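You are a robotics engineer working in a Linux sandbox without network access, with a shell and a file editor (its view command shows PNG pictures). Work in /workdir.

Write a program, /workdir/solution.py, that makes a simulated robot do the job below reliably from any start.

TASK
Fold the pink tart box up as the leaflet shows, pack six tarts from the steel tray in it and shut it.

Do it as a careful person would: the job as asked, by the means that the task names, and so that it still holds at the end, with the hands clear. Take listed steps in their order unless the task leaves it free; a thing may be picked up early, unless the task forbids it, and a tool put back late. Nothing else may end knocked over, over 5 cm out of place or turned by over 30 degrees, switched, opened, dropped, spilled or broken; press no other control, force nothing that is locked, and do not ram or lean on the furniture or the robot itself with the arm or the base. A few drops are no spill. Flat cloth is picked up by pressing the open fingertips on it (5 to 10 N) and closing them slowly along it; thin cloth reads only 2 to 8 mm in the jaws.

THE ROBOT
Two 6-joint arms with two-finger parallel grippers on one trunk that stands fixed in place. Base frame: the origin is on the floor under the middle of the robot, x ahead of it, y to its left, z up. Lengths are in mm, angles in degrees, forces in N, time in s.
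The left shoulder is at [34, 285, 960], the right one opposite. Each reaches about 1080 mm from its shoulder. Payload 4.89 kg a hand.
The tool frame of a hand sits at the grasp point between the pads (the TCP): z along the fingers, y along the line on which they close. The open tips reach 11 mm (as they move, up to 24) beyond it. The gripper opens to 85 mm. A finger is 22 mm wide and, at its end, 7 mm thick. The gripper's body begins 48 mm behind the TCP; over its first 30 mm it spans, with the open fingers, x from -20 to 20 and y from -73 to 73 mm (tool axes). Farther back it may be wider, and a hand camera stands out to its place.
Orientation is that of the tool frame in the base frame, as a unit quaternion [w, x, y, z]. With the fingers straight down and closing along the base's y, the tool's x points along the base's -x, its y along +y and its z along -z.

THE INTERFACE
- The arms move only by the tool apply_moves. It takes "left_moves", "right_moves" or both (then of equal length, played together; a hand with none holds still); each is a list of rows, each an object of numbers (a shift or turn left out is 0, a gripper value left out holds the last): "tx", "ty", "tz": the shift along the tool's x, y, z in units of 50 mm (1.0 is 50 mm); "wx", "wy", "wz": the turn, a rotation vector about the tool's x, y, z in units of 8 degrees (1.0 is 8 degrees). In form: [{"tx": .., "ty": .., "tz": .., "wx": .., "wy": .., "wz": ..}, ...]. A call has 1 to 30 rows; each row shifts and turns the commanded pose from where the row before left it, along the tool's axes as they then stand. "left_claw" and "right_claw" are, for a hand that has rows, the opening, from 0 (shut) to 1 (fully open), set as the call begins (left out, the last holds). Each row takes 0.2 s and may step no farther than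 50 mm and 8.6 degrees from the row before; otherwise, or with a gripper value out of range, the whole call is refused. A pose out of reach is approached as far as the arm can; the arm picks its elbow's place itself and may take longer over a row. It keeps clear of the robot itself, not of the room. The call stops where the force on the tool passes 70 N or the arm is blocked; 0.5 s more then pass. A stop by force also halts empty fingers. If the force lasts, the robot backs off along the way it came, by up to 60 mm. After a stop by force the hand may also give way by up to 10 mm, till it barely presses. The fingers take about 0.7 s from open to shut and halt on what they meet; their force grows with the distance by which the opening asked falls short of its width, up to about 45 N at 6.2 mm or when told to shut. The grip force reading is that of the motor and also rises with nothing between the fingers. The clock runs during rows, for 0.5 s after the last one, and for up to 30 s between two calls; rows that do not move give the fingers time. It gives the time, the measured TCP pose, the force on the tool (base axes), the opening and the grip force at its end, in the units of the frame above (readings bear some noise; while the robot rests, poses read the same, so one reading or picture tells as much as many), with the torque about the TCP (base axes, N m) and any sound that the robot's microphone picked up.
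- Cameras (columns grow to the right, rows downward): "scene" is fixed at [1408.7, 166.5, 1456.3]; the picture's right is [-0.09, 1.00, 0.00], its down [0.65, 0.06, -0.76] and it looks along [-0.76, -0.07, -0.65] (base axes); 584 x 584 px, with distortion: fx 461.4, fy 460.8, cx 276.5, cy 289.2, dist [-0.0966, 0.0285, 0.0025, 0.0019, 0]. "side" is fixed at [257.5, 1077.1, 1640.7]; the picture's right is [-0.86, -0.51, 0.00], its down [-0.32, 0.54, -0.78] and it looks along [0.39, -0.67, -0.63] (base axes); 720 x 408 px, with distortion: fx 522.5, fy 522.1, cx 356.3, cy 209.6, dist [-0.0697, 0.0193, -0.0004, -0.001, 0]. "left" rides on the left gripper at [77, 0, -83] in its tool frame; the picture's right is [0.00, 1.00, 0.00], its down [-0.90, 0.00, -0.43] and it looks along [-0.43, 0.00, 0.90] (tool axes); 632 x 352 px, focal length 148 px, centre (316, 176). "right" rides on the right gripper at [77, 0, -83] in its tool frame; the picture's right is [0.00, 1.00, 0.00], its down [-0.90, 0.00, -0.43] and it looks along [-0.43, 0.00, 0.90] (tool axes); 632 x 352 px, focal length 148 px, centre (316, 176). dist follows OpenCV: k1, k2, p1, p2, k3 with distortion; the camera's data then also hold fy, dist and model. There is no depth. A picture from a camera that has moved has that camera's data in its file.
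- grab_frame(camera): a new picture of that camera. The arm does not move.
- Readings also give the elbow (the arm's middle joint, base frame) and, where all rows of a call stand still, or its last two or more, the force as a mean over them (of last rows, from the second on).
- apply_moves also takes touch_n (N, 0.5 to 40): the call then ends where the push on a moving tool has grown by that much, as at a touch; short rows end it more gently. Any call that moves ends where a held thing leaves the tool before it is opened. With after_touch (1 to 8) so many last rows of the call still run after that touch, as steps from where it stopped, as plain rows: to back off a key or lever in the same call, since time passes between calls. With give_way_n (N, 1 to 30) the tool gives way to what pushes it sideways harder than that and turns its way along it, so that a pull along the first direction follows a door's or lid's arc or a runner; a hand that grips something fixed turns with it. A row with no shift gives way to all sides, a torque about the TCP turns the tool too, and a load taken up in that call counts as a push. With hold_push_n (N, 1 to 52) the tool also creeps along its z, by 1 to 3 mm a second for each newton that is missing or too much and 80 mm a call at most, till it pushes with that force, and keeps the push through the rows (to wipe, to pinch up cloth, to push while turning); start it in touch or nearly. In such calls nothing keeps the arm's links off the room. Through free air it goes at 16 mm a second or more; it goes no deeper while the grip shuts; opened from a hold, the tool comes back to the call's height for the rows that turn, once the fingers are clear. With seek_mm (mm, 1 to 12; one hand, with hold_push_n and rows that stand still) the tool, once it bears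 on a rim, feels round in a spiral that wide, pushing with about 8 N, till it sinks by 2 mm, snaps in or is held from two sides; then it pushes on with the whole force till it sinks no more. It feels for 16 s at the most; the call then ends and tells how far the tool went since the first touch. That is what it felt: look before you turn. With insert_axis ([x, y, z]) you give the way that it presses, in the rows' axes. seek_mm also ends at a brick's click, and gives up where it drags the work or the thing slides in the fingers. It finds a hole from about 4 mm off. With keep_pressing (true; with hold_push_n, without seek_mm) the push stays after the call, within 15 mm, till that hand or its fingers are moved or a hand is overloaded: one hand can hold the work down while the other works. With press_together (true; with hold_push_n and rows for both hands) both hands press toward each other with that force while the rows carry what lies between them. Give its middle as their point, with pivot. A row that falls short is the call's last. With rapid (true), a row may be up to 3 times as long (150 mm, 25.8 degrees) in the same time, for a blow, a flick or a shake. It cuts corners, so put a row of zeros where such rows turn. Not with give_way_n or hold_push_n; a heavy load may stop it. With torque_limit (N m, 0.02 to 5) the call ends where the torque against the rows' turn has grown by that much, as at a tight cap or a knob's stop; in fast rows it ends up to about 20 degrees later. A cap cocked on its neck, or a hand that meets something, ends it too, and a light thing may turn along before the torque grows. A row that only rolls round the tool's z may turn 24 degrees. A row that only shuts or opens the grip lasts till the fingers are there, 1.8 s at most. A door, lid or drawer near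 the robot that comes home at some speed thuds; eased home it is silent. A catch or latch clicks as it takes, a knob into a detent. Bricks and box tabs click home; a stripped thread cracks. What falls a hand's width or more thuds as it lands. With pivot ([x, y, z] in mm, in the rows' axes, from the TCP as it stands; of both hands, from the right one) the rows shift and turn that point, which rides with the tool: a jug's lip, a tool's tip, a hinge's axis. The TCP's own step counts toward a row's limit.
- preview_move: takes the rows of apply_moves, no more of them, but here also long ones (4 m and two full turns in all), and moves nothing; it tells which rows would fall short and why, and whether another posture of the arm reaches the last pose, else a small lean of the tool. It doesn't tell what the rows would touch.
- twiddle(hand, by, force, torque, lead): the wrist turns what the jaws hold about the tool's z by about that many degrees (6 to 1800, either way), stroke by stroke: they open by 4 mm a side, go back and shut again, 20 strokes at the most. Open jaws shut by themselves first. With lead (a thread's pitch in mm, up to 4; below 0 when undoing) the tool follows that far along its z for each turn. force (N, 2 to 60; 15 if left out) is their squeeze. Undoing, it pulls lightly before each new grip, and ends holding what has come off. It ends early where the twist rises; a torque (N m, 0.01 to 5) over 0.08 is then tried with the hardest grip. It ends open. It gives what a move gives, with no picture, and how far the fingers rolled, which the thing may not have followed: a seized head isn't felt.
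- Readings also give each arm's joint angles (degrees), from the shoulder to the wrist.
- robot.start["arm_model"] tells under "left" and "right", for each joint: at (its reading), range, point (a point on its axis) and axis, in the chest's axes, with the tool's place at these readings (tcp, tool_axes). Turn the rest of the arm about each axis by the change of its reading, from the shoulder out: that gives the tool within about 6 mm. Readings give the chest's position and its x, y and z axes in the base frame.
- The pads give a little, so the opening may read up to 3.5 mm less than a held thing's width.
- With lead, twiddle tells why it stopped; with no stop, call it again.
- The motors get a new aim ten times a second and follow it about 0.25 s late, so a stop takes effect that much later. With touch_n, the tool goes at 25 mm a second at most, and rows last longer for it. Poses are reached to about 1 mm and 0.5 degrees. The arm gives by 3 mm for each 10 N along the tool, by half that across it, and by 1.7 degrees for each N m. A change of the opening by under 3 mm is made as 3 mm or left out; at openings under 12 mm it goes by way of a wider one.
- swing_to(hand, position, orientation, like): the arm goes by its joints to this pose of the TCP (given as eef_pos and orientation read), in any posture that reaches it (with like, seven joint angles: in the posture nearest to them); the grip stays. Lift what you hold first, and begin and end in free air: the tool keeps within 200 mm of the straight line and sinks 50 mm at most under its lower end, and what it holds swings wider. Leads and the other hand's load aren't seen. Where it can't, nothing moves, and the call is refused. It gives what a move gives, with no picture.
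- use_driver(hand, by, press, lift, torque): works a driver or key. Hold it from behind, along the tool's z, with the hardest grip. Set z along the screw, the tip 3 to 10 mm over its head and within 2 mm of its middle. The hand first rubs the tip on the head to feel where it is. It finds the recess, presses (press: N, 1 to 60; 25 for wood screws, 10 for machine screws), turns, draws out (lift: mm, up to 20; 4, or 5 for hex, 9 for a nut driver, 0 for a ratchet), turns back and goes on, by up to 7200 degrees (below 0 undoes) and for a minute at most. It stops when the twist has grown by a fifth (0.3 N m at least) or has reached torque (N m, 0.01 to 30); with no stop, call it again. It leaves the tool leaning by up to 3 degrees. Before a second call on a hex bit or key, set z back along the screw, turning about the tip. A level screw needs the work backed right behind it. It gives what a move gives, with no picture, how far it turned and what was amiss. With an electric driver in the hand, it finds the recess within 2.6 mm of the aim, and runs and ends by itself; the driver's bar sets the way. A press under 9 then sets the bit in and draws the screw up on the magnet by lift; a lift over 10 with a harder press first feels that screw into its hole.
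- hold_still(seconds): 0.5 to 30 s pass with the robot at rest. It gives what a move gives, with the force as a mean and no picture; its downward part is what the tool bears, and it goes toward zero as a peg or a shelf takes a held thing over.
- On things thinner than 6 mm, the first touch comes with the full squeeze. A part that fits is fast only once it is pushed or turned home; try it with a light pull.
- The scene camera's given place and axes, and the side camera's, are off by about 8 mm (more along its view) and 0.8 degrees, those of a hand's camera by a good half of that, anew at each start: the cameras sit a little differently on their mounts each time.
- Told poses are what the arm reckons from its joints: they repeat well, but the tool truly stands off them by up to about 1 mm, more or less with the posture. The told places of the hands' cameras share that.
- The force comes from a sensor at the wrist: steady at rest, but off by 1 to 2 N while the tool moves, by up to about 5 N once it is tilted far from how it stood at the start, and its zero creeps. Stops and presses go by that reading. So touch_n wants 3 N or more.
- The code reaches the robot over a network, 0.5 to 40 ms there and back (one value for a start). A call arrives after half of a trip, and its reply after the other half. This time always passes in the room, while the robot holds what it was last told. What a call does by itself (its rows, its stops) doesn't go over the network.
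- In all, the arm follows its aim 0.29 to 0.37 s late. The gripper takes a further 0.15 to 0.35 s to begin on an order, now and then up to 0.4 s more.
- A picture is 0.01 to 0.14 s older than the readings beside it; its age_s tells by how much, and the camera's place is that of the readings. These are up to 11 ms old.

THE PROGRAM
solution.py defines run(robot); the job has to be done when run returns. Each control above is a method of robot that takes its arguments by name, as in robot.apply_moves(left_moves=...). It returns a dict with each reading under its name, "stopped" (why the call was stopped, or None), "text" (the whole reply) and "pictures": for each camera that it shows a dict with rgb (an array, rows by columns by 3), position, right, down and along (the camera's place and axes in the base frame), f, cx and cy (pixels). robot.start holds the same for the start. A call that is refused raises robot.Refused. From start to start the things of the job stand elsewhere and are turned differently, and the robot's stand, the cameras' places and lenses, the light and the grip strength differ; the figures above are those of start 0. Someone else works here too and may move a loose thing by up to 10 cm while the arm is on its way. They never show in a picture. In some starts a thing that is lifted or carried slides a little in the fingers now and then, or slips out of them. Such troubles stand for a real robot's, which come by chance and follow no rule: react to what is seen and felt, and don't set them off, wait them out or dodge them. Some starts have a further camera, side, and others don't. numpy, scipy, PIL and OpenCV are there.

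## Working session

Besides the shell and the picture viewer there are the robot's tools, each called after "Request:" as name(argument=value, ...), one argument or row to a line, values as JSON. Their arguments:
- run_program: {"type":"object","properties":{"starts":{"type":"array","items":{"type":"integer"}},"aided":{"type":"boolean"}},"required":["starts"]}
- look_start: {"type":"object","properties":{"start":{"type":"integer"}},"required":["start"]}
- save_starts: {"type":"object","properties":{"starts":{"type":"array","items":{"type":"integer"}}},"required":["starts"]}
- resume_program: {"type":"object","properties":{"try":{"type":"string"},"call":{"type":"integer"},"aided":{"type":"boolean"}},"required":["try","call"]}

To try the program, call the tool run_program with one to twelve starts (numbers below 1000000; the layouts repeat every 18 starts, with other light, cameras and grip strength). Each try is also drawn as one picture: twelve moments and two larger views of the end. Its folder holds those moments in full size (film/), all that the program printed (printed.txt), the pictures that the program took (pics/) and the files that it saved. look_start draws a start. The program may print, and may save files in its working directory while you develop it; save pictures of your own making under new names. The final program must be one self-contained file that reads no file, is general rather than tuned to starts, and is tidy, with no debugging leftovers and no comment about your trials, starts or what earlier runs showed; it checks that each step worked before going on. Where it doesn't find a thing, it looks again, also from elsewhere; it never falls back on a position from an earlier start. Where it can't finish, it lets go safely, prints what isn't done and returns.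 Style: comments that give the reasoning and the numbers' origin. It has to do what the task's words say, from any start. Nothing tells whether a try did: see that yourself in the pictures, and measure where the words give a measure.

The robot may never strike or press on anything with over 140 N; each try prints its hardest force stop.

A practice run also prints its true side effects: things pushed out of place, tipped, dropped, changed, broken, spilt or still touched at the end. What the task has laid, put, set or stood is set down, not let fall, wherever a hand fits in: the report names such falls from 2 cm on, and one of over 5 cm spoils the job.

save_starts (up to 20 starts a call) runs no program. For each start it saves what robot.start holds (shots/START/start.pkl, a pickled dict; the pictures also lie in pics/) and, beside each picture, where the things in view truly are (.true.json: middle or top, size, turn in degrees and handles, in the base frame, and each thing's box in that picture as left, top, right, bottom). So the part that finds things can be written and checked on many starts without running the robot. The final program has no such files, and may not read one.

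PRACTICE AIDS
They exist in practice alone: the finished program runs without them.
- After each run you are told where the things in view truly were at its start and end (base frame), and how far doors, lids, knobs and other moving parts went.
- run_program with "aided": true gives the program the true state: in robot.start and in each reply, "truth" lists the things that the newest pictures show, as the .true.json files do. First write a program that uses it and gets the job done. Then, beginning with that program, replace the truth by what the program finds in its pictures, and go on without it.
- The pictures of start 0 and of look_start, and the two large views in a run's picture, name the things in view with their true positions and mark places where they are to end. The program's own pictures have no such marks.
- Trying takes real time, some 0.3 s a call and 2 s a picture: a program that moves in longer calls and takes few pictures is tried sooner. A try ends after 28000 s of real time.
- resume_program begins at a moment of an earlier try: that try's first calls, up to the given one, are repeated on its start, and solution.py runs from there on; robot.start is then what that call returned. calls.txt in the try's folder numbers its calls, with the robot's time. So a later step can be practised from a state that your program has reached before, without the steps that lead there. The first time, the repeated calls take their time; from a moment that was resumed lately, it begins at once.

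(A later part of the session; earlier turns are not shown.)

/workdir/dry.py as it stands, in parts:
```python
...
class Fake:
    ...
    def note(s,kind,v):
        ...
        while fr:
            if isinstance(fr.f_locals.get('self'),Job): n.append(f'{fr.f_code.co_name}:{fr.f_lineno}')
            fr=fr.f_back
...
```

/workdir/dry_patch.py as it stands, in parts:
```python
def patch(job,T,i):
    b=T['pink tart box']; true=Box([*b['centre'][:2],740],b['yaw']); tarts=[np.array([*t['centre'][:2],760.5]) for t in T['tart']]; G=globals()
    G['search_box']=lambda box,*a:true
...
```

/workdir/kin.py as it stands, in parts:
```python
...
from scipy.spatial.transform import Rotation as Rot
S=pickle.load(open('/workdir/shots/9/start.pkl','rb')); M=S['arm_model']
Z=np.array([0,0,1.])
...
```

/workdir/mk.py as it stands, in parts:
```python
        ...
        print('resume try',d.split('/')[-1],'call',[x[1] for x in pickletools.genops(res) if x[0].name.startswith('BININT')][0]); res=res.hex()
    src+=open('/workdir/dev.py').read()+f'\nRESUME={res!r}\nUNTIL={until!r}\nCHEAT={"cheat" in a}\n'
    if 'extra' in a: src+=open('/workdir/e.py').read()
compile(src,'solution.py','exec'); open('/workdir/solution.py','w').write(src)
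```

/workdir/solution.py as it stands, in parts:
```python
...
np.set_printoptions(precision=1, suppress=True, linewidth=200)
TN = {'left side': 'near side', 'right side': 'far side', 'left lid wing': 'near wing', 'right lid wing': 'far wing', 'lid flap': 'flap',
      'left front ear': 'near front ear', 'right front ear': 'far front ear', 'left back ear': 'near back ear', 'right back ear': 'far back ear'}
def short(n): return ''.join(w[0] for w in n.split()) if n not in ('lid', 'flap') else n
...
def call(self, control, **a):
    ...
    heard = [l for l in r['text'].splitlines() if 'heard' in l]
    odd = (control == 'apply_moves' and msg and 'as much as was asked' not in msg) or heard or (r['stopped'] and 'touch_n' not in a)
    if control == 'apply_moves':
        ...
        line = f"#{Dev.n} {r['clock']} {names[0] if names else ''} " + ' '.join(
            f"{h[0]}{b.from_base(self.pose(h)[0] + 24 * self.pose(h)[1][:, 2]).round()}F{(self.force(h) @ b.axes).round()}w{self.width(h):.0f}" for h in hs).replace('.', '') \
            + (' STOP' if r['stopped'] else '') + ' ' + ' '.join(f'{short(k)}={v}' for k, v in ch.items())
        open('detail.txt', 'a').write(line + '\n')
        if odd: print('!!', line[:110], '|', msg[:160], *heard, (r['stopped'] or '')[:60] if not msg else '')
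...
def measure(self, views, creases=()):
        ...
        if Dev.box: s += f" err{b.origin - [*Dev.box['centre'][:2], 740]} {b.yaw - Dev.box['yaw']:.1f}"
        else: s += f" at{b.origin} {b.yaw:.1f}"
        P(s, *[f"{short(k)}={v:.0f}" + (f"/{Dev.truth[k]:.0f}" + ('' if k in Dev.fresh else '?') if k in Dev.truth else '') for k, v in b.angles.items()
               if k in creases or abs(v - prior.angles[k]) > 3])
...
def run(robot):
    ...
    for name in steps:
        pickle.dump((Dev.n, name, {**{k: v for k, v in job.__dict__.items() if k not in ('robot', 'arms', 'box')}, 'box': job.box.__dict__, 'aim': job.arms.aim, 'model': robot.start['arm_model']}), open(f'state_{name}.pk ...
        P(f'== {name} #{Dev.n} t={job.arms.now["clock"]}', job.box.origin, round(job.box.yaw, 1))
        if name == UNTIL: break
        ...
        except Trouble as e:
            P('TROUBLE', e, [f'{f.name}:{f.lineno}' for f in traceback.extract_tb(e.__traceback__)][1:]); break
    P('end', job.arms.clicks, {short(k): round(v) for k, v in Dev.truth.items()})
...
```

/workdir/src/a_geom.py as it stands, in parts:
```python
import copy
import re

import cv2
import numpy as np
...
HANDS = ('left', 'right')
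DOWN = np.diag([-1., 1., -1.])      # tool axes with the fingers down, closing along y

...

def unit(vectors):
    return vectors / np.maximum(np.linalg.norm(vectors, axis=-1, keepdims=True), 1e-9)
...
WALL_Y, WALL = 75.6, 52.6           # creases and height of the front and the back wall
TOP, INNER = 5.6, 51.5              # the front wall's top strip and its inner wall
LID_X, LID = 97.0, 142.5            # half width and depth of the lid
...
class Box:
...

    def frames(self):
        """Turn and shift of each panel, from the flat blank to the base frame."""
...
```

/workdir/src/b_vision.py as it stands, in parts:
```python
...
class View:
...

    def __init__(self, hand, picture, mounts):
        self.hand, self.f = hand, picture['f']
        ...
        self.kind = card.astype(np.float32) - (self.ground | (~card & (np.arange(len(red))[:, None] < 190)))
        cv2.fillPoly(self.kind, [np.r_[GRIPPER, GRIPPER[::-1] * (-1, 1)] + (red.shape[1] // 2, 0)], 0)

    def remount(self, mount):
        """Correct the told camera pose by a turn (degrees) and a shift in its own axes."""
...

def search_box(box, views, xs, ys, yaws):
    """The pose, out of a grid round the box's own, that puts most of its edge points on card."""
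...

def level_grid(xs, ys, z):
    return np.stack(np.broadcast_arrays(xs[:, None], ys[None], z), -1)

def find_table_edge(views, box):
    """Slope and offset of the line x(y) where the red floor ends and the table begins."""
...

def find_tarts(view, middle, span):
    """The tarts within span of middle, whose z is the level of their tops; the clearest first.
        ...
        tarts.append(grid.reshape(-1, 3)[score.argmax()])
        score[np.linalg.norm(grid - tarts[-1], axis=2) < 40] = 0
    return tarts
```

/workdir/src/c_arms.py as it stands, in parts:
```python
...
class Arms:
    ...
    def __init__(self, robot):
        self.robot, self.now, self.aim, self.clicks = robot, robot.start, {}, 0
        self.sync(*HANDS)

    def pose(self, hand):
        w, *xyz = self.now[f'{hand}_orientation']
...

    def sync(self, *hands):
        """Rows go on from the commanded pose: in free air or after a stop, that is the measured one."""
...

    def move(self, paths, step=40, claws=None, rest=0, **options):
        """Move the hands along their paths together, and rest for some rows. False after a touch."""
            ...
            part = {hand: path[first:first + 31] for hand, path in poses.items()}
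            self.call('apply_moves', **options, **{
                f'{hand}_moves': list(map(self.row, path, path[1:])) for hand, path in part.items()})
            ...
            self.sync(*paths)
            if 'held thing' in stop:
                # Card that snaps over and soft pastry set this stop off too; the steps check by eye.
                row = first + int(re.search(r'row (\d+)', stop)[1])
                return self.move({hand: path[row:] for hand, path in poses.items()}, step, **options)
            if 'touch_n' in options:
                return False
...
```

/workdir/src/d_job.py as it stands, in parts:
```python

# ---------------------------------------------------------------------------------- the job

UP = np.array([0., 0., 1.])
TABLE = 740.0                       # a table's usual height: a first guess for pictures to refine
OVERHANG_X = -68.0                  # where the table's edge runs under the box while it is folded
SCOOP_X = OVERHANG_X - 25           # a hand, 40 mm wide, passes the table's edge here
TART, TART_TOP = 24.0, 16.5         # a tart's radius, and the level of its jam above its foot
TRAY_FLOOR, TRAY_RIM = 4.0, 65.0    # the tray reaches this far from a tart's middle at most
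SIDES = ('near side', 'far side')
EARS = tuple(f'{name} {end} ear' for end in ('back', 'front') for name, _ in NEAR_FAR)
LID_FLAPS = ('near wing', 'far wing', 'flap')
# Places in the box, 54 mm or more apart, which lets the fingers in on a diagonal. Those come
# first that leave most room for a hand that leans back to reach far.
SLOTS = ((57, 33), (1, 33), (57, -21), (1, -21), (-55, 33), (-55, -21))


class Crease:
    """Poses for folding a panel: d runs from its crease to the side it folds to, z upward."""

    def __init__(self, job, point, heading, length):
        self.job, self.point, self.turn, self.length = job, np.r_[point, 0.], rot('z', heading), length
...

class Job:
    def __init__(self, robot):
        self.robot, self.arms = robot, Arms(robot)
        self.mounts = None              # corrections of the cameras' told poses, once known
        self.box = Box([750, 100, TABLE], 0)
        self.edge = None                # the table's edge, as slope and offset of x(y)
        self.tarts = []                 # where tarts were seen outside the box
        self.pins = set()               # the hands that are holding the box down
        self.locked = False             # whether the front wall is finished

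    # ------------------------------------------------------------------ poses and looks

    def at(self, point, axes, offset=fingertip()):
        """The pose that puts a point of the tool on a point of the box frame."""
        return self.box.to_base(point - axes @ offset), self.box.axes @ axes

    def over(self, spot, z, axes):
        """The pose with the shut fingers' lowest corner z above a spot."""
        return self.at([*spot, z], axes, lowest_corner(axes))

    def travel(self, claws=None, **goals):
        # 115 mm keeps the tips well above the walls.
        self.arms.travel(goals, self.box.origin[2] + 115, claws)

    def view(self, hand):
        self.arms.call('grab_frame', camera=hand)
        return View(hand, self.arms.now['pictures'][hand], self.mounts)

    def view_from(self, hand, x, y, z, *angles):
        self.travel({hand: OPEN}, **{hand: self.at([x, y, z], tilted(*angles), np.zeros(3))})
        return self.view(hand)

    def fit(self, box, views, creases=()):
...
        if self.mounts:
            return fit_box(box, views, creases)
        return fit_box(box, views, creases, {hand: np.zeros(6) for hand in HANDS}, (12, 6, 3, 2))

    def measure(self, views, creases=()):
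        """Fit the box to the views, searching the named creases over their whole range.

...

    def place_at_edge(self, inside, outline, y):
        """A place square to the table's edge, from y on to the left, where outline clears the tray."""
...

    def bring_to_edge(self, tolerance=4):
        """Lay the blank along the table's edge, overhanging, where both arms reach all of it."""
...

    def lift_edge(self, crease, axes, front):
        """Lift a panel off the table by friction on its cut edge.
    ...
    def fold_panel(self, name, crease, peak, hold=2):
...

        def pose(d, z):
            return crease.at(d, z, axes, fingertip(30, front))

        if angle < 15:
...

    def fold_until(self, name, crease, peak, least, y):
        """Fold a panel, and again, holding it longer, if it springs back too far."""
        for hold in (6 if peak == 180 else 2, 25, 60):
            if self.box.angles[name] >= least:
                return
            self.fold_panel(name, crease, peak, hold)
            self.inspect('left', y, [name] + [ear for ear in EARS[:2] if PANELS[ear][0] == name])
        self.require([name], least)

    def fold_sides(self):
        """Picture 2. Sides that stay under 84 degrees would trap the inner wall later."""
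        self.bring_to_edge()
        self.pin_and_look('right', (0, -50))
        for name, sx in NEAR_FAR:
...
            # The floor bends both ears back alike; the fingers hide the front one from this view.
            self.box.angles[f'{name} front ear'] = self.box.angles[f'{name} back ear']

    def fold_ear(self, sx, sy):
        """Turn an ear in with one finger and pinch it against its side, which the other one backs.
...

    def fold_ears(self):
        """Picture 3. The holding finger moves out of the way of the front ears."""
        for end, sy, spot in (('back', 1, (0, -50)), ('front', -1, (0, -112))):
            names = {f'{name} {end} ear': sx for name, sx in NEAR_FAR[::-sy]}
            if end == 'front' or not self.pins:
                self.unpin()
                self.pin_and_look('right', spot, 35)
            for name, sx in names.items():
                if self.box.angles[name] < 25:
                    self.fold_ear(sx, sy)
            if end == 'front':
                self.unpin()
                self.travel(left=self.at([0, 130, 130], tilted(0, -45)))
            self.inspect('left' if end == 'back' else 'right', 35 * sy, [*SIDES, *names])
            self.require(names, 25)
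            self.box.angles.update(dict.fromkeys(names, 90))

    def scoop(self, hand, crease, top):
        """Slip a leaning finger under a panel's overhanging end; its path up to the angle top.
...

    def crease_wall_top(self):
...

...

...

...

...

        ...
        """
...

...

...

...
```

View /workdir/v/a.png

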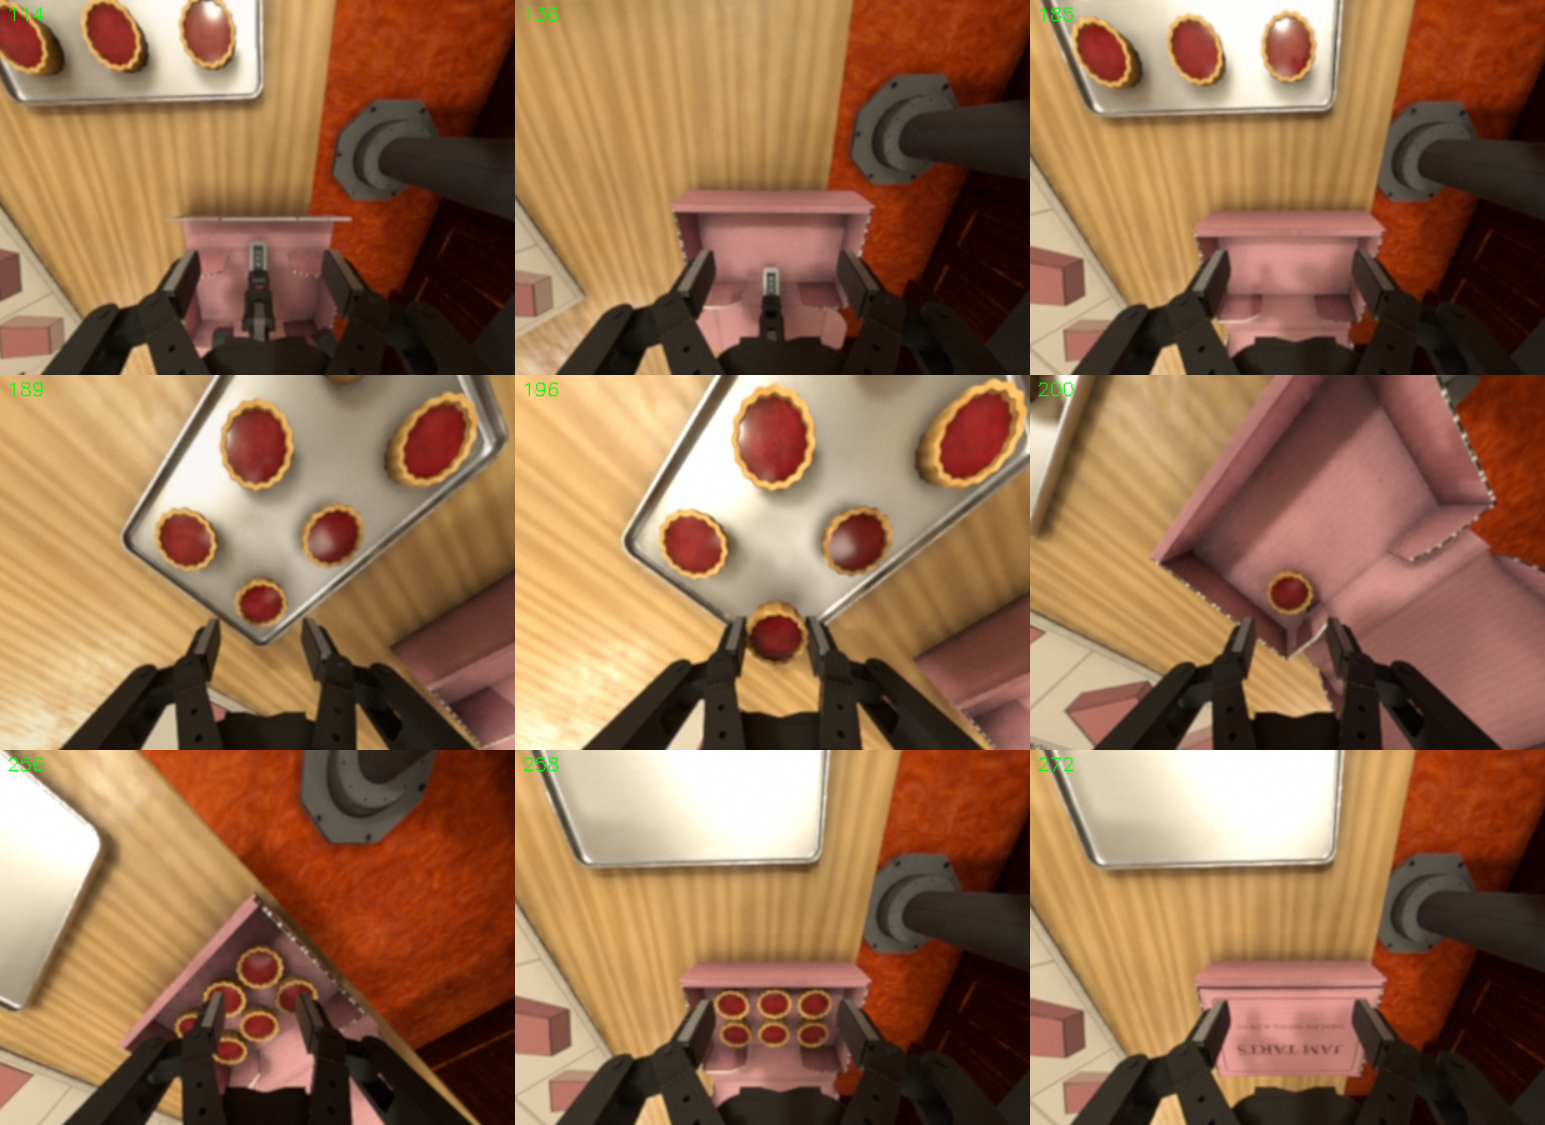

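```bash
cd /workdir; cp -r src src_v1; python3 - <<'E'
import pickle
S=pickle.load(open('shots/9/start.pkl','rb')); print([k for k in S if 'chest' in k], S['arm_model']['right']['point'][:2])
p='src/b_vision.py'; s=open(p).read()
s=s.replace("def __init__(self, hand, picture, mounts):","def __init__(self, hand, picture, mounts, jaws_open=True):")
s=s.replace("""(red.shape[1] // 2, 0)], 0)
""","""(red.shape[1] // 2, 0)], 0)
        self.kind[190:] *= jaws_open
""")
s=s.replace("""        score[np.linalg.norm(grid - tarts[-1], axis=2) < 40] = 0
    return tarts""","""        score[np.linalg.norm(grid - tarts[-1], axis=2) < 40] = 0
    return [tart for tart in tarts if np.linalg.norm(tart - middle) <= span]""")
open(p,'w').write(s)
p='src/a_geom.py'; s=open(p).read()
s=s.replace("import copy\nimport re\n","import copy\nimport itertools\nimport re\n")
s=s.replace("""    def frames(self):""","""    def distance(self, other):
        \"\"\"About how far the card has moved from one pose to the other.\"\"\"
        return np.linalg.norm((self.origin - other.origin)[:2]) + 2 * abs(self.yaw - other.yaw)

    def frames(self):""")
s=s.replace("""def unit(vectors):""","""def apart(a, b):
    \"\"\"The distance between two points as seen from above.\"\"\"
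    return np.hypot(a[0] - b[0], a[1] - b[1])


def unit(vectors):""").replace("np.linalg.norm((self.origin - other.origin)[:2]) + 2","apart(self.origin, other.origin) + 2")
open(p,'w').write(s)
p='src/c_arms.py'; s=open(p).read()
s=s.replace("""    def sync(self, *hands):""","""    def lean_needed(self, hand, point, axes, about):
        \"\"\"By how much the tool has to turn about an axis, wrist towards the robot, to reach a point.\"\"\"
        shoulder = self.shoulders[hand]
        for lean in range(45):
            # From the arm's model: the wrist lies 266 mm behind the tips, 133 mm beside the arm's
            # plane and 100 mm beyond two links that stretch to 817 mm.
            wrist = point - 266 * rot(about, lean) @ axes[:, 2]
            if np.hypot(np.sqrt(apart(wrist, shoulder) ** 2 - 133 ** 2) - 100, wrist[2] - shoulder[2]) < 803:
                break
        return lean

    def within_reach(self, hand, point, axes):
        \"\"\"The axes, leaning back towards the shoulder as far as it takes to reach a point.\"\"\"
        about = unit(np.cross(point - self.shoulders[hand], UP))
        return rot(about, self.lean_needed(hand, point, axes, about)) @ axes

    def sync(self, *hands):""")
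s=s.replace("""        self.sync(*HANDS)

    def pose""","""        self.shoulders = {hand: np.add(robot.start['chest position'], robot.start['arm_model'][hand]['point'][0])
                          for hand in HANDS}
        self.sync(*HANDS)

    def pose""")
s=s.replace("def move(self, paths, step=40, claws=None, rest=0, **options):","def move(self, paths, step=40, claws=None, rest=0, on_loss=None, **options):")
s=s.replace("""                # Card that snaps over and soft pastry set this stop off too; the steps check by eye.
                row = first + int(re.search(r'row (\\d+)', stop)[1])
                return self.move({hand: path[row:] for hand, path in poses.items()}, step, **options)
""","""                # Card that snaps over and soft pastry set this stop off too: on_loss checks by eye.
                if on_loss:
                    on_loss()
                row = first + int(re.search(r'row (\\d+)', stop)[1])
                return self.move({hand: path[row:] for hand, path in poses.items()}, step, on_loss=on_loss, **options)
""")
open(p,'w').write(s)
p='src/a_geom.py'; s=open(p).read()
s=s.replace("DOWN = np.diag","UP = np.array([0., 0., 1.])\nDOWN = np.diag")
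open(p,'w').write(s)

old=open('src/d_job.py').read()
def part(a,b): return old[old.index(a):old.index(b)]
new='''

# ---------------------------------------------------------------------------------- the job

TABLE = 740.0                       # a table's usual height: a first guess for pictures to refine
EDGE_X = -60.0                      # where the table's edge runs under the box while it is folded
TART, TART_TOP = 24.0, 16.5         # a tart's radius, and the level of its jam above its foot
TART_GRIP = 43                      # this opening squeezes pastry with about 3 N; it dents from 7
TRAY_FLOOR, TRAY_RIM = 4.0, 65.0    # the tray reaches this far from a tart's middle at most
SIDES = ('near side', 'far side')
EARS = tuple(f'{name} {end} ear' for end in ('back', 'front') for name, _ in NEAR_FAR)
FRONT = ('front wall', 'wall top')
LID_FLAPS = ('near wing', 'far wing', 'flap')
BACK = ('back wall', 'lid')
# Places in the box, 54 mm or more apart, which lets the fingers in on a diagonal. Those come
# first that leave most room for a hand that leans back to reach far.
SLOTS = ((57, 33), (1, 33), (57, -21), (1, -21), (-55, 33), (-55, -21))


'''+part("class Crease:","class Job:")+'''class Job:
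    def __init__(self, robot):
        self.robot, self.arms = robot, Arms(robot)
        self.mounts = None              # corrections of the cameras' told poses, once known
        self.box = Box([750, 100, TABLE], 0)
        self.edge = None                # the table's edge, as slope and offset of x(y)
        self.tarts = []                 # where tarts were seen outside the box
        self.pins = set()               # the hands that are holding the box down
        self.locked = False             # whether the front wall is finished

    # ------------------------------------------------------------------ poses

    def at(self, point, axes, offset=fingertip()):
        """The pose that puts a point of the tool on a point of the box frame."""
        return self.box.to_base(point - axes @ offset), self.box.axes @ axes

    def reaching(self, hand, point, *angles):
        """The axes of tilted(*angles), leaning back too if a point of the box frame is far."""
        return self.box.axes.T @ self.arms.within_reach(hand, self.box.to_base(point), self.box.axes @ tilted(*angles))

    def over(self, spot, z, axes):
        """The pose with the shut fingers' lowest corner z above a spot."""
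        return self.at([*spot, z], axes, lowest_corner(axes))

    def lookout(self, hand, x, y, z, *angles):
        return self.at([x, y, z], self.reaching(hand, [x, y, z - 24], *angles), np.zeros(3))

    def along_box(self, hand, y, z=135):
        """A lookout over the box's middle line, from where both sides stand out against the ground."""
        return self.lookout(hand, 0, y, z, -90 if hand == 'left' else 90)

    def travel(self, claws=None, **goals):
        # 115 mm keeps the tips well above the walls.
        self.arms.travel(goals, self.box.origin[2] + 115, claws)

    # ------------------------------------------------------------------ looking

    def view(self, hand):
        self.arms.call('grab_frame', camera=hand)
        return View(hand, self.arms.now['pictures'][hand], self.mounts, self.arms.width(hand) > OPEN - 3)

    def views_from(self, **poses):
        self.travel(dict.fromkeys(poses, OPEN), **poses)
        return [self.view(hand) for hand in poses]

    def fit(self, box, views, creases=()):
        """Until the cameras are calibrated, their mounts and the table's height have to give too."""
        if self.mounts:
            return fit_box(box, views, creases)
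        return fit_box(box, views, creases, {hand: np.zeros(6) for hand in HANDS}, (12, 6, 3, 2))

    def measure(self, views, creases=()):
        """Fit the box and the named creases to the views; search round its place if it isn't there."""
        for search in (False, True):
            box = self.box
            if search:
                box = search_box(box, views, *[np.arange(-150, 151, 10)] * 2, np.arange(-40, 41, 5))
            box = self.fit(box, views)[0]
            for name in creases:
                box = search_creases(box, views, [each for each in creases if each in (name, PANELS[name][0])])
            # An ear turned well in has no silhouette to fit.
            box, share = self.fit(box, views, [each for each in creases if each not in EARS or box.angles[each] < 30])
            if share > 0.7:
                self.box = box
                return True
        return False

    def survey(self, creases=()):
        """Look the box over from two places; again if it has moved, from higher up if it isn't seen."""
        higher = 0
        for _ in range(5):
            if self.box.angles['back wall'] > 15:
                views = (self.views_from(right=self.lookout('right', -130, 0, 190 + higher, 0, 0, 40))
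                         + self.views_from(right=self.along_box('right', -50 - higher / 2, 135 + higher)))
            else:
                views = self.views_from(left=self.along_box('left', 85, 135 + higher),
                                        right=self.along_box('right', -75, 135 + higher))
            before = self.box
            found = self.measure(views, creases)
            if found and not higher and self.box.distance(before) < 20:
                return views
            higher = 0 if found else 90
        raise Trouble('the box is not to be seen')

    def inspect(self, y, creases):
        """Measure creases with the left camera while the right hand pins the box."""
        if not self.measure(self.views_from(left=self.along_box('left', y)), creases):
            raise Trouble('the box is not to be seen')

    def confirm(self, *hands):
        """Make sure, from where these hands are, that nobody has moved the box."""
        box, share = self.fit(self.box, [self.view(hand) for hand in hands])
        if share < 0.6 or box.distance(self.box) > (7 if self.mounts else 22):
            raise Trouble('the box has been moved')

    def require(self, creases, least):
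        for name in creases:
            if self.box.angles[name] < least:
                raise Trouble(f'the {name} stands at {self.box.angles[name]:.0f} degrees')

    def in_box(self, point):
        return (abs(self.box.from_base(point)[:2]) < (SIDE_X, WALL_Y)).all()

    def survey_tarts(self, wanted):
        """Look for tarts where they were last seen, then over the table to the right of the box."""
        level, y = self.box.origin[2], self.box.origin[1]
        places = [(np.polyval(self.edge, y) + ahead, y + aside, yaw) for ahead, aside, yaw in (
            (130, -340, 0), (220, -400, 50), (130, -240, -50), (150, -480, 0))]
        if self.tarts:
            places.insert(0, (*np.median(self.tarts, 0)[:2] + (30, 0), 0))
        found = []
        for x, y, yaw in places:
            place = np.array([x, y, level + 190])
            view, = self.views_from(right=(place, self.arms.within_reach('right', place - 24 * UP, tilted(yaw))))
            found += [tart for tart in find_tarts(view, np.array([x, y, level + TRAY_FLOOR + TART_TOP]), 300)
                      if not self.in_box(tart) and all(apart(tart, other) > 40 for other in found)]
            if len(found) >= wanted:
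                break
        self.tarts = found[:wanted]

    # ------------------------------------------------------------------ holding the box

    def pin(self, hand, spot, force=40):
        """Hold the card down with the shut fingers, which lean away from the other hand; that one watches."""
        other, side = ('left', 1) if hand == 'right' else ('right', -1)
        axes = self.reaching(hand, [*spot, 0], 0, 45 * side)
        self.travel({hand: 0, other: OPEN}, **{hand: self.over(spot, 62, axes),
                                               other: self.along_box(other, spot[1] + 80 * side)})
        self.confirm(other)
        if not self.arms.go(hand, self.over(spot, 7, axes), touch_n=8):
            raise Trouble('something is in the way of the finger')
        self.pins.add(hand)
        self.arms.push(hand, -UP, force, rest=3, keep_pressing=True)
        self.confirm(other)

    def unpin(self):
        if self.pins:
            self.arms.rise(*self.pins)
            self.pins.clear()

    def let_go(self):
        """Free the box and lift the hands off it, a pinning one last."""
        free = [hand for hand in HANDS if hand not in self.pins]
        self.arms.move({hand: [self.arms.aim[hand]] for hand in free}, rest=4,
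                       claws={hand: min(OPEN, self.arms.width(hand) + 14) for hand in free})
        self.arms.rise(*free, by=90)
        self.unpin()

    def drag(self, origin, yaw):
        """Slide the blank with two fingers; they slip by a tenth, so they go that much further."""
        flat = self.box.angles['near side'] < 15
        spots = {'left': (0, 200), 'right': (-15, -100) if flat else (0, 10)}
        axes = {hand: self.reaching(hand, [*spots[hand], 0], 0, lean) for hand, lean in zip(HANDS, (-25, 25))}

        def poses(z):
            return {hand: self.over(spots[hand], z, axes[hand]) for hand in HANDS}

        def sink(z, **options):
            return self.arms.move({hand: [pose] for hand, pose in poses(z).items()}, **options)

        self.travel(dict.fromkeys(HANDS, 0), **poses(62))
        self.confirm(*HANDS)
        if not sink(18, touch_n=8) or sink(-12, step=5, touch_n=5):
            raise Trouble('the fingers do not come down on the card')
        level = min(self.box.from_base(place + turned @ lowest_corner(axes[hand]))[2]
                    for hand, (place, turned) in self.arms.aim.items())
        self.confirm(*HANDS)
        start, path = self.box, []
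        for share in np.linspace(0, 1.1, 12):
            self.box = start.moved(start.origin + share * (origin - start.origin),
                                   start.yaw + share * (yaw - start.yaw))
            path.append(poses(level - 6))               # 6 mm deeper than the touch: about 12 N
        self.box = start.moved(origin, yaw)
        self.arms.move({hand: [each[hand] for each in path] for hand in HANDS}, step=8)
        self.arms.rise(*HANDS)

    def edge_at(self, y):
        """Where the table's edge passes y in the box frame."""
        x, y, _ = self.box.to_base([0, y, 0])
        return np.polyval(self.edge, y) - x

'''+part("    def place_at_edge","    def bring_to_edge")+'''    def bring_to_edge(self):
        """Lay the blank along the table's edge, overhanging, where both arms reach all of it."""
        for _ in range(6):
            origin, yaw = self.place_at_edge(-EDGE_X, [(154, 133), (100, 188)], 130)
            if max(abs(self.edge_at(y) - EDGE_X) for y in (-200, 290)) < 12 and abs(origin - self.box.origin)[1] < 30:
                return
            # The tray must not be in the way, wherever it is by now.
            self.survey_tarts(len(SLOTS))
            self.drag(*self.place_at_edge(-EDGE_X, [(154, 133), (100, 188)], 130))
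            self.survey()
        raise Trouble("the blank does not slide to the table's edge")

    # ------------------------------------------------------------------ getting ready

    def find_things(self):
        """Find the blank, the table's edge and the tray, at first in the pictures of the start."""
        views = [View(hand, self.robot.start['pictures'][hand], None) for hand in HANDS]
        for place in ([600, 150, 330], [600, 350, 280], [650, 0, 280], None):
            found = search_box(self.box, views, np.arange(-300, 301, 16), np.arange(-400, 401, 16),
                               np.arange(-60, 61, 6))
            found, share = self.fit(found, views)
            if share > 0.7:
                break
            if place is None:
                raise Trouble('the blank is not to be seen')
            views = self.views_from(left=(place + TABLE * UP, DOWN))
        self.box, self.edge = found, find_table_edge(views, found)
        self.tarts = find_tarts(views[-1], found.origin + (0, -350, TRAY_FLOOR + TART_TOP), 300)

    def get_ready(self):
        """Correct both cameras' mounts on the blank; views from all round tell tilt from shift."""
        self.bring_to_edge()
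        self.travel(right=self.lookout('right', -30, -280, 200))
        views = [self.views_from(left=self.lookout('left', *pose))[0] for pose in (
            (0, 120, 170, -70), (20, 60, 130, 0, -35), (20, 60, 190), (20, 0, 170, 70))]
        self.travel(left=self.lookout('left', 0, 300, 200))
        views += [self.views_from(right=self.lookout('right', *pose))[0] for pose in (
            (0, -40, 170, -70), (0, -30, 190), (20, 0, 130, 0, 35), (-20, -60, 170, 70))]
        mounts = {hand: np.zeros(6) for hand in HANDS}
        box, share = fit_box(self.box, views, (), mounts, (12, 6, 3, 2))
        if share < 0.9:
            raise Trouble('the views of the blank do not agree')
        self.box, self.mounts, self.edge = box, mounts, find_table_edge(views, box)

    # ------------------------------------------------------------------ folding

'''+part("    def lift_edge","    def fold_until")+'''    def fold_until(self, name, crease, peak, least, y):
        """Fold a panel, and again if it springs back too far: the longer a fold is held, the more stays."""
        for hold in (6 if peak == 180 else 2, 25, 60):
            if self.box.angles[name] >= least:
                return
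            self.fold_panel(name, crease, peak, hold)
            ears = [ear for ear in EARS if PANELS[ear][0] == name]
            self.box.angles.update({name: peak / 2}, **dict.fromkeys(ears, -40))    # the floor bends ears back
            self.inspect(y, [name, *ears[:1]])
        self.require([name], least)

    def fold_sides(self):
        """Picture 2. Sides that stay under 85 degrees would trap the inner wall later."""
        self.bring_to_edge()
        self.pin('right', (0, -50))
        for name, sx in NEAR_FAR:
            self.fold_until(f'{name} side', Crease(self, (sx * SIDE_X, 30), 90 + 90 * sx, SIDE), 180, 85, 30)

'''+part("    def fold_ear(","    def fold_ears")+'''    def fold_ears(self):
        """Picture 3. The pinning finger moves out of the way of the front ears."""
        for end, sy, spot in (('back', 1, (0, -50)), ('front', -1, (0, -112))):
            if end == 'front' or not self.pins:
                self.unpin()
                self.bring_to_edge()
                self.pin('right', spot, 35)
            for name, sx in NEAR_FAR[::-sy]:
                if self.box.angles[f'{name} {end} ear'] < 45:
                    self.fold_ear(sx, sy)
                    self.box.angles[f'{name} {end} ear'] = 90
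        self.unpin()
        self.survey(SIDES + EARS)
        self.require(EARS, 45)

'''+part("    def scoop","    def crease_wall_top").replace("""        def pose(d, z):
            return crease.at(d, z, axes, offset, -side * (SCOOP_X - crease.point[0]))
""","""        # The hand, 40 mm wide, dips below the table's top, so it has to stay beside the table.
        x = min(self.edge_at(crease.point[1] - side * (length + beyond)) for beyond in (0, 110)) - 25

        def pose(d, z):
            return crease.at(d, z, axes, offset, -side * x)
""")+'''    def crease_wall_top(self):
        """Break the two creases of the wall's top while the table backs them: the ears don't."""
        self.bring_to_edge()
        self.pin('left', (0, -84))
        crease = Crease(self, (0, -LID_Y), 90, TOP + INNER)

        def pose(angle):
            return crease.at(*crease.face(angle, 40), tilted(0, 45), fingertip(0, 0, 7), 15)

        # The finger moves to the middle, clear of the ear, before it goes over.
        self.arms.go('right', *self.scoop('right', crease, 55), *map(pose, (55, 75, 95, 115, 130, 140)),
                     step=12, rest=2)
        self.arms.go('right', *map(pose, (120, 100, 80, 60)), self.at([-15, -200, 40], tilted(0, 45)), step=20)
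        self.unpin()
        self.box.angles.update({'front wall': 0, 'wall top': 67})
        self.survey(['wall top'])
        self.require(['wall top'], 50)

'''+part("    def roll_front_wall","    def crease_lid").replace("""        self.pin_and_look('left', (0, 40))
""","""        self.bring_to_edge()
        self.pin('left', (0, 40))
""").replace("""        self.box.angles.update({'front wall': 90, 'wall top': 90, 'inner wall': 90})
        self.box.angles.update({name: 90 for name in EARS[2:]})
        self.inspect('right', -60, ['front wall'])
        self.require(['front wall'], 80)
        self.locked = True
        self.unpin()
""","""        self.unpin()
        self.box.angles.update(dict.fromkeys([*SIDES, *FRONT, 'inner wall'], 90))
        self.survey(['front wall'])
        self.require(['front wall'], 80)
        self.box.angles['front wall'] = 90
""")+part("    def crease_lid","    def lean_for").replace("""        self.travel(left=self.at([0, 300, 135], tilted(-90)))
        self.pin_and_look('right', (0, 147))
""","""        self.bring_to_edge()
        self.pin('right', (0, 147))
""")+'''    def raise_lid(self):
        """Picture 7: stand the back wall and the lid up; then set the box wholly on the table."""
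        arms = self.arms
        self.bring_to_edge()

        def astride(z):
            return self.at([-20, FRONT_Y, z], rot('y', -lean) @ DOWN)

        lean = arms.lean_needed('right', self.box.to_base([-20, FRONT_Y, 90]), DOWN, (0, -1, 0))
        self.travel({'right': 26, 'left': 0}, right=astride(65), left=self.at([-85, 320, 100], tilted(0, -45)))
        self.confirm('right')
        if not arms.go('right', astride(25), touch_n=6):
            raise Trouble('the fingers do not get astride the front wall')
        arms.go('right', astride(25), claw=0, rest=4)
        if not 4 < arms.width('right') < 11:
            raise Trouble('the fingers have missed the front wall')
        path = self.scoop('left', Crease(self, (0, WALL_Y), -90, WALL + LID), 98)
        arms.go('left', *path, step=18, rest=5)
        arms.go('left', *path[:2:-1], self.at([-85, 360, 90], tilted(0, -45)), step=25)
        self.box = self.box.moved(*self.place_at_edge(SIDE_X + 8, [(SIDE_X, WALL_Y + 10)], 60))
        if not arms.go('right', astride(25), touch_n=8):
            raise Trouble('something is in the way of the box')
        arms.go('right', *[astride(25)] * 3, astride(100), claw=26)
        self.box.angles['back wall'] = 36
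        self.survey(BACK)
        self.require(['back wall'], 22)

    # ------------------------------------------------------------------ packing

    def free_yaw(self, tart, others):
        """The turn of the jaws, near the diagonal, that keeps them clear of walls and other tarts."""
        def clearance(yaw):
            def corners(spread):
                return [self.box.from_base(tart) + rot('z', yaw) @ (x, y, 0)
                        for x in (-11, 0, 11) for y in (-spread, spread)]

            # Beside a tart the fingers spread 35 mm to each side, at the height of the walls 48.
            inside = [min(SIDE_X - 1 - abs(x), y - FRONT_Y - 4, WALL_Y - y) for x, y, _ in corners(48)]
            gaps = inside if self.in_box(tart) else [-8 - gap for gap in inside]
            return min(gaps + [apart(corner, self.box.from_base(other)) - TART
                               for corner in corners(35) for other in others])

        return max(range(-45, 91, 15), key=lambda yaw: min(clearance(yaw), 1) - abs(yaw - 45) / 100)

    def carry(self, tart, others, slot):
        """Take a tart by its rim and set it down in a slot, never higher than it has to go."""
        arms, box, yaw = self.arms, self.box, self.free_yaw(tart, others)
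        target = box.to_base([*slot, CARD + 1])
        # The tart stays level only if the hand keeps one lean, about its closing line.
        lean = max(arms.lean_needed('right', point + 90 * UP, axes, -axes[:, 1]) for point, axes in (
            (tart, box.axes @ tilted(yaw)), (target, box.axes @ tilted(45))))

        def pose(foot, z, yaw=45):
            """The jaws round a tart whose foot is z above a point, their lowest corner 6 mm higher."""
            axes = box.axes @ tilted(yaw) @ rot('y', -lean)
            return foot + (z + 6 + 11 * sind(lean)) * UP - axes @ fingertip(TART_GRIP), axes

        def seen(point, span, complaint):
            tarts = find_tarts(self.view('right'), point, span)
            if not tarts:
                raise Trouble(complaint)
            return min(tarts, key=lambda other: apart(other, point))

        def slid():
            """How far the tart has slid in the jaws."""
            place, axes = arms.pose('right')
            top = place + axes @ fingertip(TART_GRIP) + (TART_TOP - 6 - 11 * sind(lean)) * UP
            return seen(top, 11, 'the tart has slipped out of the fingers') - top

        def set_down(foot, yaw=45):
            arms.go('right', pose(foot, 0, yaw), step=8, on_loss=slid)
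            arms.go('right', *[pose(foot, 0, yaw)] * 3, pose(foot, 27, yaw), pose(foot, 72, yaw), claw=52, step=25)

        self.travel({'right': 56}, right=pose(tart - TART_TOP * UP, 52, yaw))
        foot = seen(tart, 25, 'the tart is no longer there') - TART_TOP * UP
        arms.go('right', pose(foot, 25, yaw))
        if not arms.go('right', pose(foot, 0, yaw), touch_n=4):
            raise Trouble('the fingers have met something beside the tart')
        arms.go('right', pose(foot, 0, yaw), claw=TART_GRIP, rest=3)
        arms.go('right', pose(foot, 26, yaw), step=13, on_loss=slid)
        slid()
        if not self.in_box(tart):
            gate = box.to_base([slot[0], -112, CARD])
            z = 28 if box.from_base(tart)[1] < -112 else 60     # from beside the box, over its walls
            arms.go('right', pose(foot, z, yaw), pose(gate, z), step=30, on_loss=slid)
            try:
                self.confirm('right')
            except Trouble:
                arms.go('right', pose(foot, z, yaw), step=30, on_loss=slid)
                set_down(foot, yaw)
                raise
            arms.go('right', pose(gate, 60), pose(box.to_base([slot[0], -25, CARD]), 60), step=30, on_loss=slid)
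        arms.go('right', pose(target, 27), step=20, on_loss=slid)
        target = target - slid()
        arms.go('right', pose(target, 24), on_loss=slid)
        set_down(target)

    def pack(self):
        """Fill the slots one by one; a tart that has come down elsewhere in the box is put right first."""
        for _ in range(2 * len(SLOTS)):
            view, = self.views_from(right=self.along_box('right', -50))
            if not self.measure([view]):
                raise Trouble('the box is not to be seen')
            packed = list(filter(self.in_box, find_tarts(view, self.box.to_base([0, 0, CARD + 1 + TART_TOP]), 125)))
            spots = [self.box.from_base(tart) for tart in packed]
            # The lid's wings and flap need 10 mm along the sides and the front wall.
            if len(spots) == len(SLOTS) and all(abs(x) < 66 and y > -34 for x, y, _ in spots):
                return
            offsets = [min(apart(spot, slot) for slot in SLOTS) for spot in spots]
            if max(offsets, default=0) > 5:
                stray = np.argmax(offsets)
                tart, spot = packed.pop(stray), spots.pop(stray)
                slots = sorted(SLOTS, key=lambda slot: apart(slot, spot))
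            else:
                self.survey_tarts(len(SLOTS) - len(packed))
                if not self.tarts:
                    raise Trouble('no tart is to be seen')
                tart, slots = max(self.tarts, key=lambda tart: apart(tart, self.arms.shoulders['right'])), SLOTS
            free = [slot for slot in slots if all(apart(slot, spot) > 2 * TART for spot in spots)]
            if not free:
                raise Trouble('no place in the box is free')
            self.carry(tart, [other for other in packed + self.tarts if apart(other, tart) > TART], free[0])
        raise Trouble('the tarts do not stay in their places')

'''+part("    def shut","STEPS =").replace("""        self.measure([self.view_from('right', 0, -90, 135, 90)])

        def on_lid""","""
        def on_lid""").replace("""right=ahead(-92, 35))
""","""right=ahead(-100, 62))
        self.confirm('right')
""").replace("""        arms.move({'left': [on_lid(16)], 'right': [ahead(-78, 35)]})
""","""        arms.move({'left': [on_lid(16)], 'right': [ahead(-92, 35), ahead(-78, 35)]})
""").replace("""        self.travel(left=self.at([0, 260, 170], tilted(0, -45)))
        self.measure([self.view_from('right', 0, -90, 135, 90)])
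""","""        self.travel(left=self.at([0, 360, 170], tilted(0, -45)))
        self.survey(BACK)
        self.require(BACK, 82)
""")+'''# Each step: what it does, its method, and the creases to measure afresh after it has gone wrong.
STEPS = (('find the blank', Job.find_things, None),
         ("bring the blank to the table's edge", Job.get_ready, ()),
         ('fold the sides up', Job.fold_sides, SIDES + EARS),
         ('fold the ears in', Job.fold_ears, SIDES + EARS),
         ("crease the front wall's top", Job.crease_wall_top, FRONT),
         ('roll the front wall over the ears and lock it', Job.roll_front_wall, FRONT),
         ("fold the lid's wings and flap", Job.crease_lid, LID_FLAPS),
         ('raise the back wall', Job.raise_lid, BACK),
         ('pack the six tarts', Job.pack, ()),
         ('shut the lid', Job.shut, BACK))


def attempt(job, step, creases, tries=5):
    """Do a step; after a mishap let go, look again and repeat it. Whether it got done."""
    for number in range(tries):
        try:
            if number and creases is not None:
                job.survey(creases)
            step(job)
            return True
        except (Trouble, job.robot.Refused) as trouble:
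            print(f'Trouble: {trouble}.')
            try:
                job.let_go()
            except (Trouble, job.robot.Refused):
                break
    return False


def run(robot):
    job = Job(robot)
    for number, (_, step, creases) in enumerate(STEPS):
        if not attempt(job, step, creases):
            print('Not done: ' + '; '.join(what for what, *_ in STEPS[number:]) + '.')
            return
    print('The box is folded, packed with six tarts and shut.')
'''
new=new.replace("        self.locked = False             # whether the front wall is finished\n","")
open('src/d_job.py','w').write(new)
p='src/b_vision.py'; s=open(p).read()
s=s.replace("""def level_grid(""","""def search_creases(box, views, names):
    \"\"\"The box with these creases at the angles that cover most card and least ground.

    The angles it has are kept unless others are clearly better: a panel that leans in is not to
    be told from the card behind it.
    \"\"\"
    def agreement(box):
        return sum(view.agreement(box) for view in views)

    ranges = [range(-54, 91, 12) if name.endswith(' ear') else range(0, 121, 8) for name in names]
    best = max((box.folded(dict(zip(names, angles))) for angles in itertools.product(*ranges)), key=agreement)
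    return best if agreement(best) > agreement(box) + 120 else box


def level_grid(""")
open(p,'w').write(s)
E
cat > dev.py <<'E'


# ================================================================= dev wrapper (not in the final file)
import pickle, time, sys, traceback
np.set_printoptions(precision=1, suppress=True, linewidth=200)
TN = {'left side': 'near side', 'right side': 'far side', 'left lid wing': 'near wing', 'right lid wing': 'far wing', 'lid flap': 'flap',
      'left front ear': 'near front ear', 'right front ear': 'far front ear', 'left back ear': 'near back ear', 'right back ear': 'far back ear'}
def short(n): return {'front wall': 'FW', 'lid': 'lid', 'flap': 'flap'}.get(n) or ''.join(w[0] for w in n.split())
class Dev:
    truth = {}; seen = {}; box = None; n = 0; job = None; tarts = []; fresh = {}; views = []; fmax = 0
def where(k=1):
    fr = sys._getframe(); names = []
    while fr:
        if isinstance(fr.f_locals.get('self'), Job) and fr.f_lineno < DEVLINE: names.append(f'{fr.f_code.co_name}:{fr.f_lineno}')
        fr = fr.f_back
    return '<'.join([n for n in names if not n.startswith(('travel', 'views_from'))][:k])
def D(*a): print(re.sub(r'  +', ' ', ' '.join(map(str, a))), file=open('detail.txt', 'a'))
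def P(*a): print(re.sub(r'  +', ' ', ' '.join(map(str, a)))); D(*a)
DEVLINE = sys._getframe().f_lineno - 25
_call = Arms.call
def call(self, control, **a):
    _call(self, control, **a); Dev.n += 1; r = self.now
    if control == 'grab_frame':
        if Dev.last != 'grab_frame': Dev.fresh = {}
        Dev.tarts = [t for t in r.get('truth', []) if t['name'] == 'tart']; Dev.views.append(Dev.n)
    Dev.last = control
    for t in r.get('truth', []):
        n = t['name'].replace('pink tart box ', ''); n = TN.get(n, n)
        if 'now' in t: Dev.truth[n] = Dev.fresh[n] = t['now']
        if n == 'pink tart box': Dev.box = t
    msg = r['text'].split('clock')[0].strip()
    heard = [l for l in r['text'].splitlines() if 'heard' in l]
    if control == 'apply_moves':
        hs = [h for h in HANDS if h + '_moves' in a]; b = Dev.job.box
        ch = {k: round(v) for k, v in Dev.truth.items() if abs(Dev.seen.get(k, 0) - v) > 1.5}; Dev.seen.update(ch)
        line = f"#{Dev.n} {r['clock']} {where()} " + ' '.join(
            f"{h[0]}{b.from_base(self.pose(h)[0] + 24 * self.pose(h)[1][:, 2]).round()}F{(self.force(h) @ b.axes).round()}w{self.width(h):.0f}" for h in hs).replace('.', '') \
            + (f" g{r['right_gripper_force']}" if 'carry' in where() else '') + (' STOP' if r['stopped'] else '') + ' ' + ' '.join(f'{short(k)}={v}' for k, v in ch.items())
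        D(line, msg[:100], *heard)
        if (msg and 'as much as was asked' not in msg and 'held thing' not in msg) or any('click' not in l for l in heard): print('!!', line[:100], '|', msg[:140], *heard)
Dev.last = ''; Arms.call = call
_fit = fit_box
def fit_box(*a, **k):
    out = _fit(*a, **k); Dev.share = out[1]; Dev.fitted = out[0]; return out
def dump(self, views, creases, kind):
    pickle.dump((self.box.__dict__, self.mounts, creases, [(n, v.open) for n, v in zip(Dev.views[-len(views):], views)], dict(Dev.truth), Dev.box), open(f'{kind}{Dev.n:03d}.pkl', 'wb'))
_vi = View.__init__
def vi(self, hand, picture, mounts, jaws_open=True): _vi(self, hand, picture, mounts, jaws_open); self.open = jaws_open
View.__init__ = vi
_measure = Job.measure
def measure(self, views, creases=()):
    t = time.time(); prior = self.box; dump(self, views, creases, 'm'); ok = _measure(self, views, creases)
    b = Dev.fitted; s = f"  see#{Dev.n} q{Dev.share:.2f} {time.time() - t:.0f}s"; odd = Dev.share < 0.8
    if Dev.box:
        e = b.origin - [*Dev.box['centre'][:2], 740]; s += f" err{e} {b.yaw - Dev.box['yaw']:.1f}"; odd |= self.mounts is not None and (np.hypot(*e[:2]) > 3 or abs(b.yaw - Dev.box['yaw']) > 1)
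    else: s += f" at{b.origin} {b.yaw:.1f}"
    odd |= b.distance(prior) > 20 or any(abs(b.angles[k] - Dev.fresh[k]) > (30 if k in EARS else 7) for k in creases if k in Dev.fresh)
    (P if odd else D)(s, *[f"{short(k)}={b.angles[k]:.0f}" + (f"/{Dev.truth[k]:.0f}" + ('' if k in Dev.fresh else '?') if k in Dev.truth else '') for k in creases])
    return ok
Job.measure = measure
_confirm = Job.confirm
def confirm(self, *hands):
    F = self.fit; self.fit = lambda box, views: (dump(self, views, (), 'c'), F(box, views))[1]
    try: _confirm(self, *hands)
    except Trouble:
        if not (CHEAT and Dev.box and apart(Dev.box['centre'], self.box.origin) < 10): raise
        P('  CHEAT confirm')
    finally:
        del self.fit; d = Dev.fitted.distance(self.box)
        (P if Dev.share < 0.72 or d > (4.5 if self.mounts else 15) else D)(f'  confirm#{Dev.n} {where()} q{Dev.share:.2f} d{d:.1f}')
Job.confirm = confirm
_ft = find_tarts
def find_tarts(view, middle, span):
    out = _ft(view, middle, span); T = [t['centre'] for t in Dev.tarts]
    D(f'  tarts#{Dev.n} span{span} n{len(out)}', *[(t - min(T, key=lambda c: apart(c, t))).round(1) if T else t.round() for t in out]); return out
def run(robot):
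    steps = list(STEPS); names = [s[1].__name__ for s in STEPS]
    if RESUME:
        Dev.n, name, state = pickle.loads(bytes.fromhex(RESUME)); steps = steps[names.index(name):]; robot.start.setdefault('arm_model', state.pop('model'))
    job = Dev.job = Job(robot)
    if RESUME:
        bd = state.pop('box'); bd['angles'] = {**job.box.angles, **bd['angles']}; job.box.__dict__.update(bd); aim = state.pop('aim'); job.arms.aim.update({h: aim[h] for h in state['pins']}); job.__dict__.update(state)
    def noisy(step):
        def f(job):
            try: step(job)
            except Trouble as e:
                P(f'TROUBLE #{Dev.n}', e, *[f'{f.name}:{f.lineno}' for f in traceback.extract_tb(e.__traceback__)][1:3]); raise
        return f
    for what, step, creases in steps:
        name = step.__name__
        pickle.dump((Dev.n, name, {**{k: v for k, v in job.__dict__.items() if k not in ('robot', 'arms', 'box')}, 'box': job.box.__dict__, 'aim': job.arms.aim, 'model': robot.start['arm_model']}), open(f'state_{name}.pkl', 'wb'))
        D(f'== {name} #{Dev.n} t={job.arms.now["clock"]}', job.box.origin, round(job.box.yaw, 1))
        if name == UNTIL: break
        if not attempt(job, noisy(step), creases, TRIES): P('GAVE UP', name); break
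    P('end clicks', job.arms.clicks, *[f'{short(k)}={v:.0f}' for k, v in job.box.angles.items() if k in BACK + LID_FLAPS])
E
python3 - <<'E'
s=open('/workdir/mk.py').read()
s=s.replace('''CHEAT={"cheat" in a}\\n\'''','''CHEAT={"cheat" in a}\\nTRIES={1 if "once" in a else 2 if "twice" in a else 5}\\n\'''')
open('/workdir/mk.py','w').write(s)
s=open('/workdir/dry.py').read()
s=s.replace("""    for st in STEPS:
        try: getattr(job,st)()""","""    for _,fn,_ in STEPS:
        st=fn.__name__
        try: fn(job)""").replace("if g<12:","if g<6:").replace(",job.leans,",",")
open('/workdir/dry.py','w').write(s)
open('/workdir/dry_patch.py','w').write('''def patch(job,T,i):
    b=T['pink tart box']; true=Box([*b['centre'][:2],740],b['yaw']); tarts=[np.array([*t['centre'][:2],760.5]) for t in T['tart']]; G=globals()
    G['search_box']=lambda box,*a:true
    G['fit_box']=lambda box,*a,**k:(box,1)
    G['search_creases']=lambda box,*a:box
    G['find_table_edge']=lambda *a:np.array([0,EDGE[i]])
    G['find_tarts']=lambda v,m,span:[m] if span<12 else [t for t in tarts if apart(t,m)<span]
    G['View']=lambda *a:None
    c=job.carry
    def carry(tart,others,slot):
        c(tart,others,slot); k=int(np.argmin([apart(t,tart) for t in tarts])); tarts[k]=job.box.to_base([*slot,20])
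    job.carry=carry
''')
E
python3 mk.py cheat twice; tail -4 solution.py; python3 dry.py 2>&1 | cut -c1-170
```

```text
['chest position', 'chest axes'] [[60.0, -420.0, 0.0], [89.7, -285.2, 0.0]]
RESUME=''
UNTIL=''
CHEAT=True
TRIES=2
0  [599. 170.] [648.  70.] 451 s 232 79
1  [646. 130.] [695.  60.] 448 s 231 79
2  [596. 130.] [645.  60.] 451 s 231 79
3  [643. 130.] [692.  60.] 450 s 231 79
4  [693. 290.] [742. 190.] 450 s 232 79 
    r reach -18 pin:712<crease_lid:1008 
    r reach -13 travel:616<raise_lid:1023
5  [596. 130.] [645.  60.] 449 s 231 79
6  [638. 130.] [687.  60.] 454 s 232 79
7  [641. 130.] [690.  60.] 452 s 231 79
8  [594. 130.] [643.  60.] 453 s 232 79
9  [644. 130.] [693.  60.] 452 s 232 79
10  [641. 130.] [690.  60.] 450 s 231 79
11  [550. 130.] [599.  60.] 455 s 232 79
12  [641. 130.] [690.  60.] 451 s 232 79
13  [546. 130.] [595.  60.] 452 s 232 79
14  [693. 130.] [742.  60.] 454 s 231 79
15  [690. 170.] [739.  80.] 453 s 232 79 
    r reach -5 bring_to_edge:782<get_ready:805
16  [646. 130.] [695.  60.] 456 s 232 79
17  [593. 210.] [642. 110.] 451 s 232 79
```

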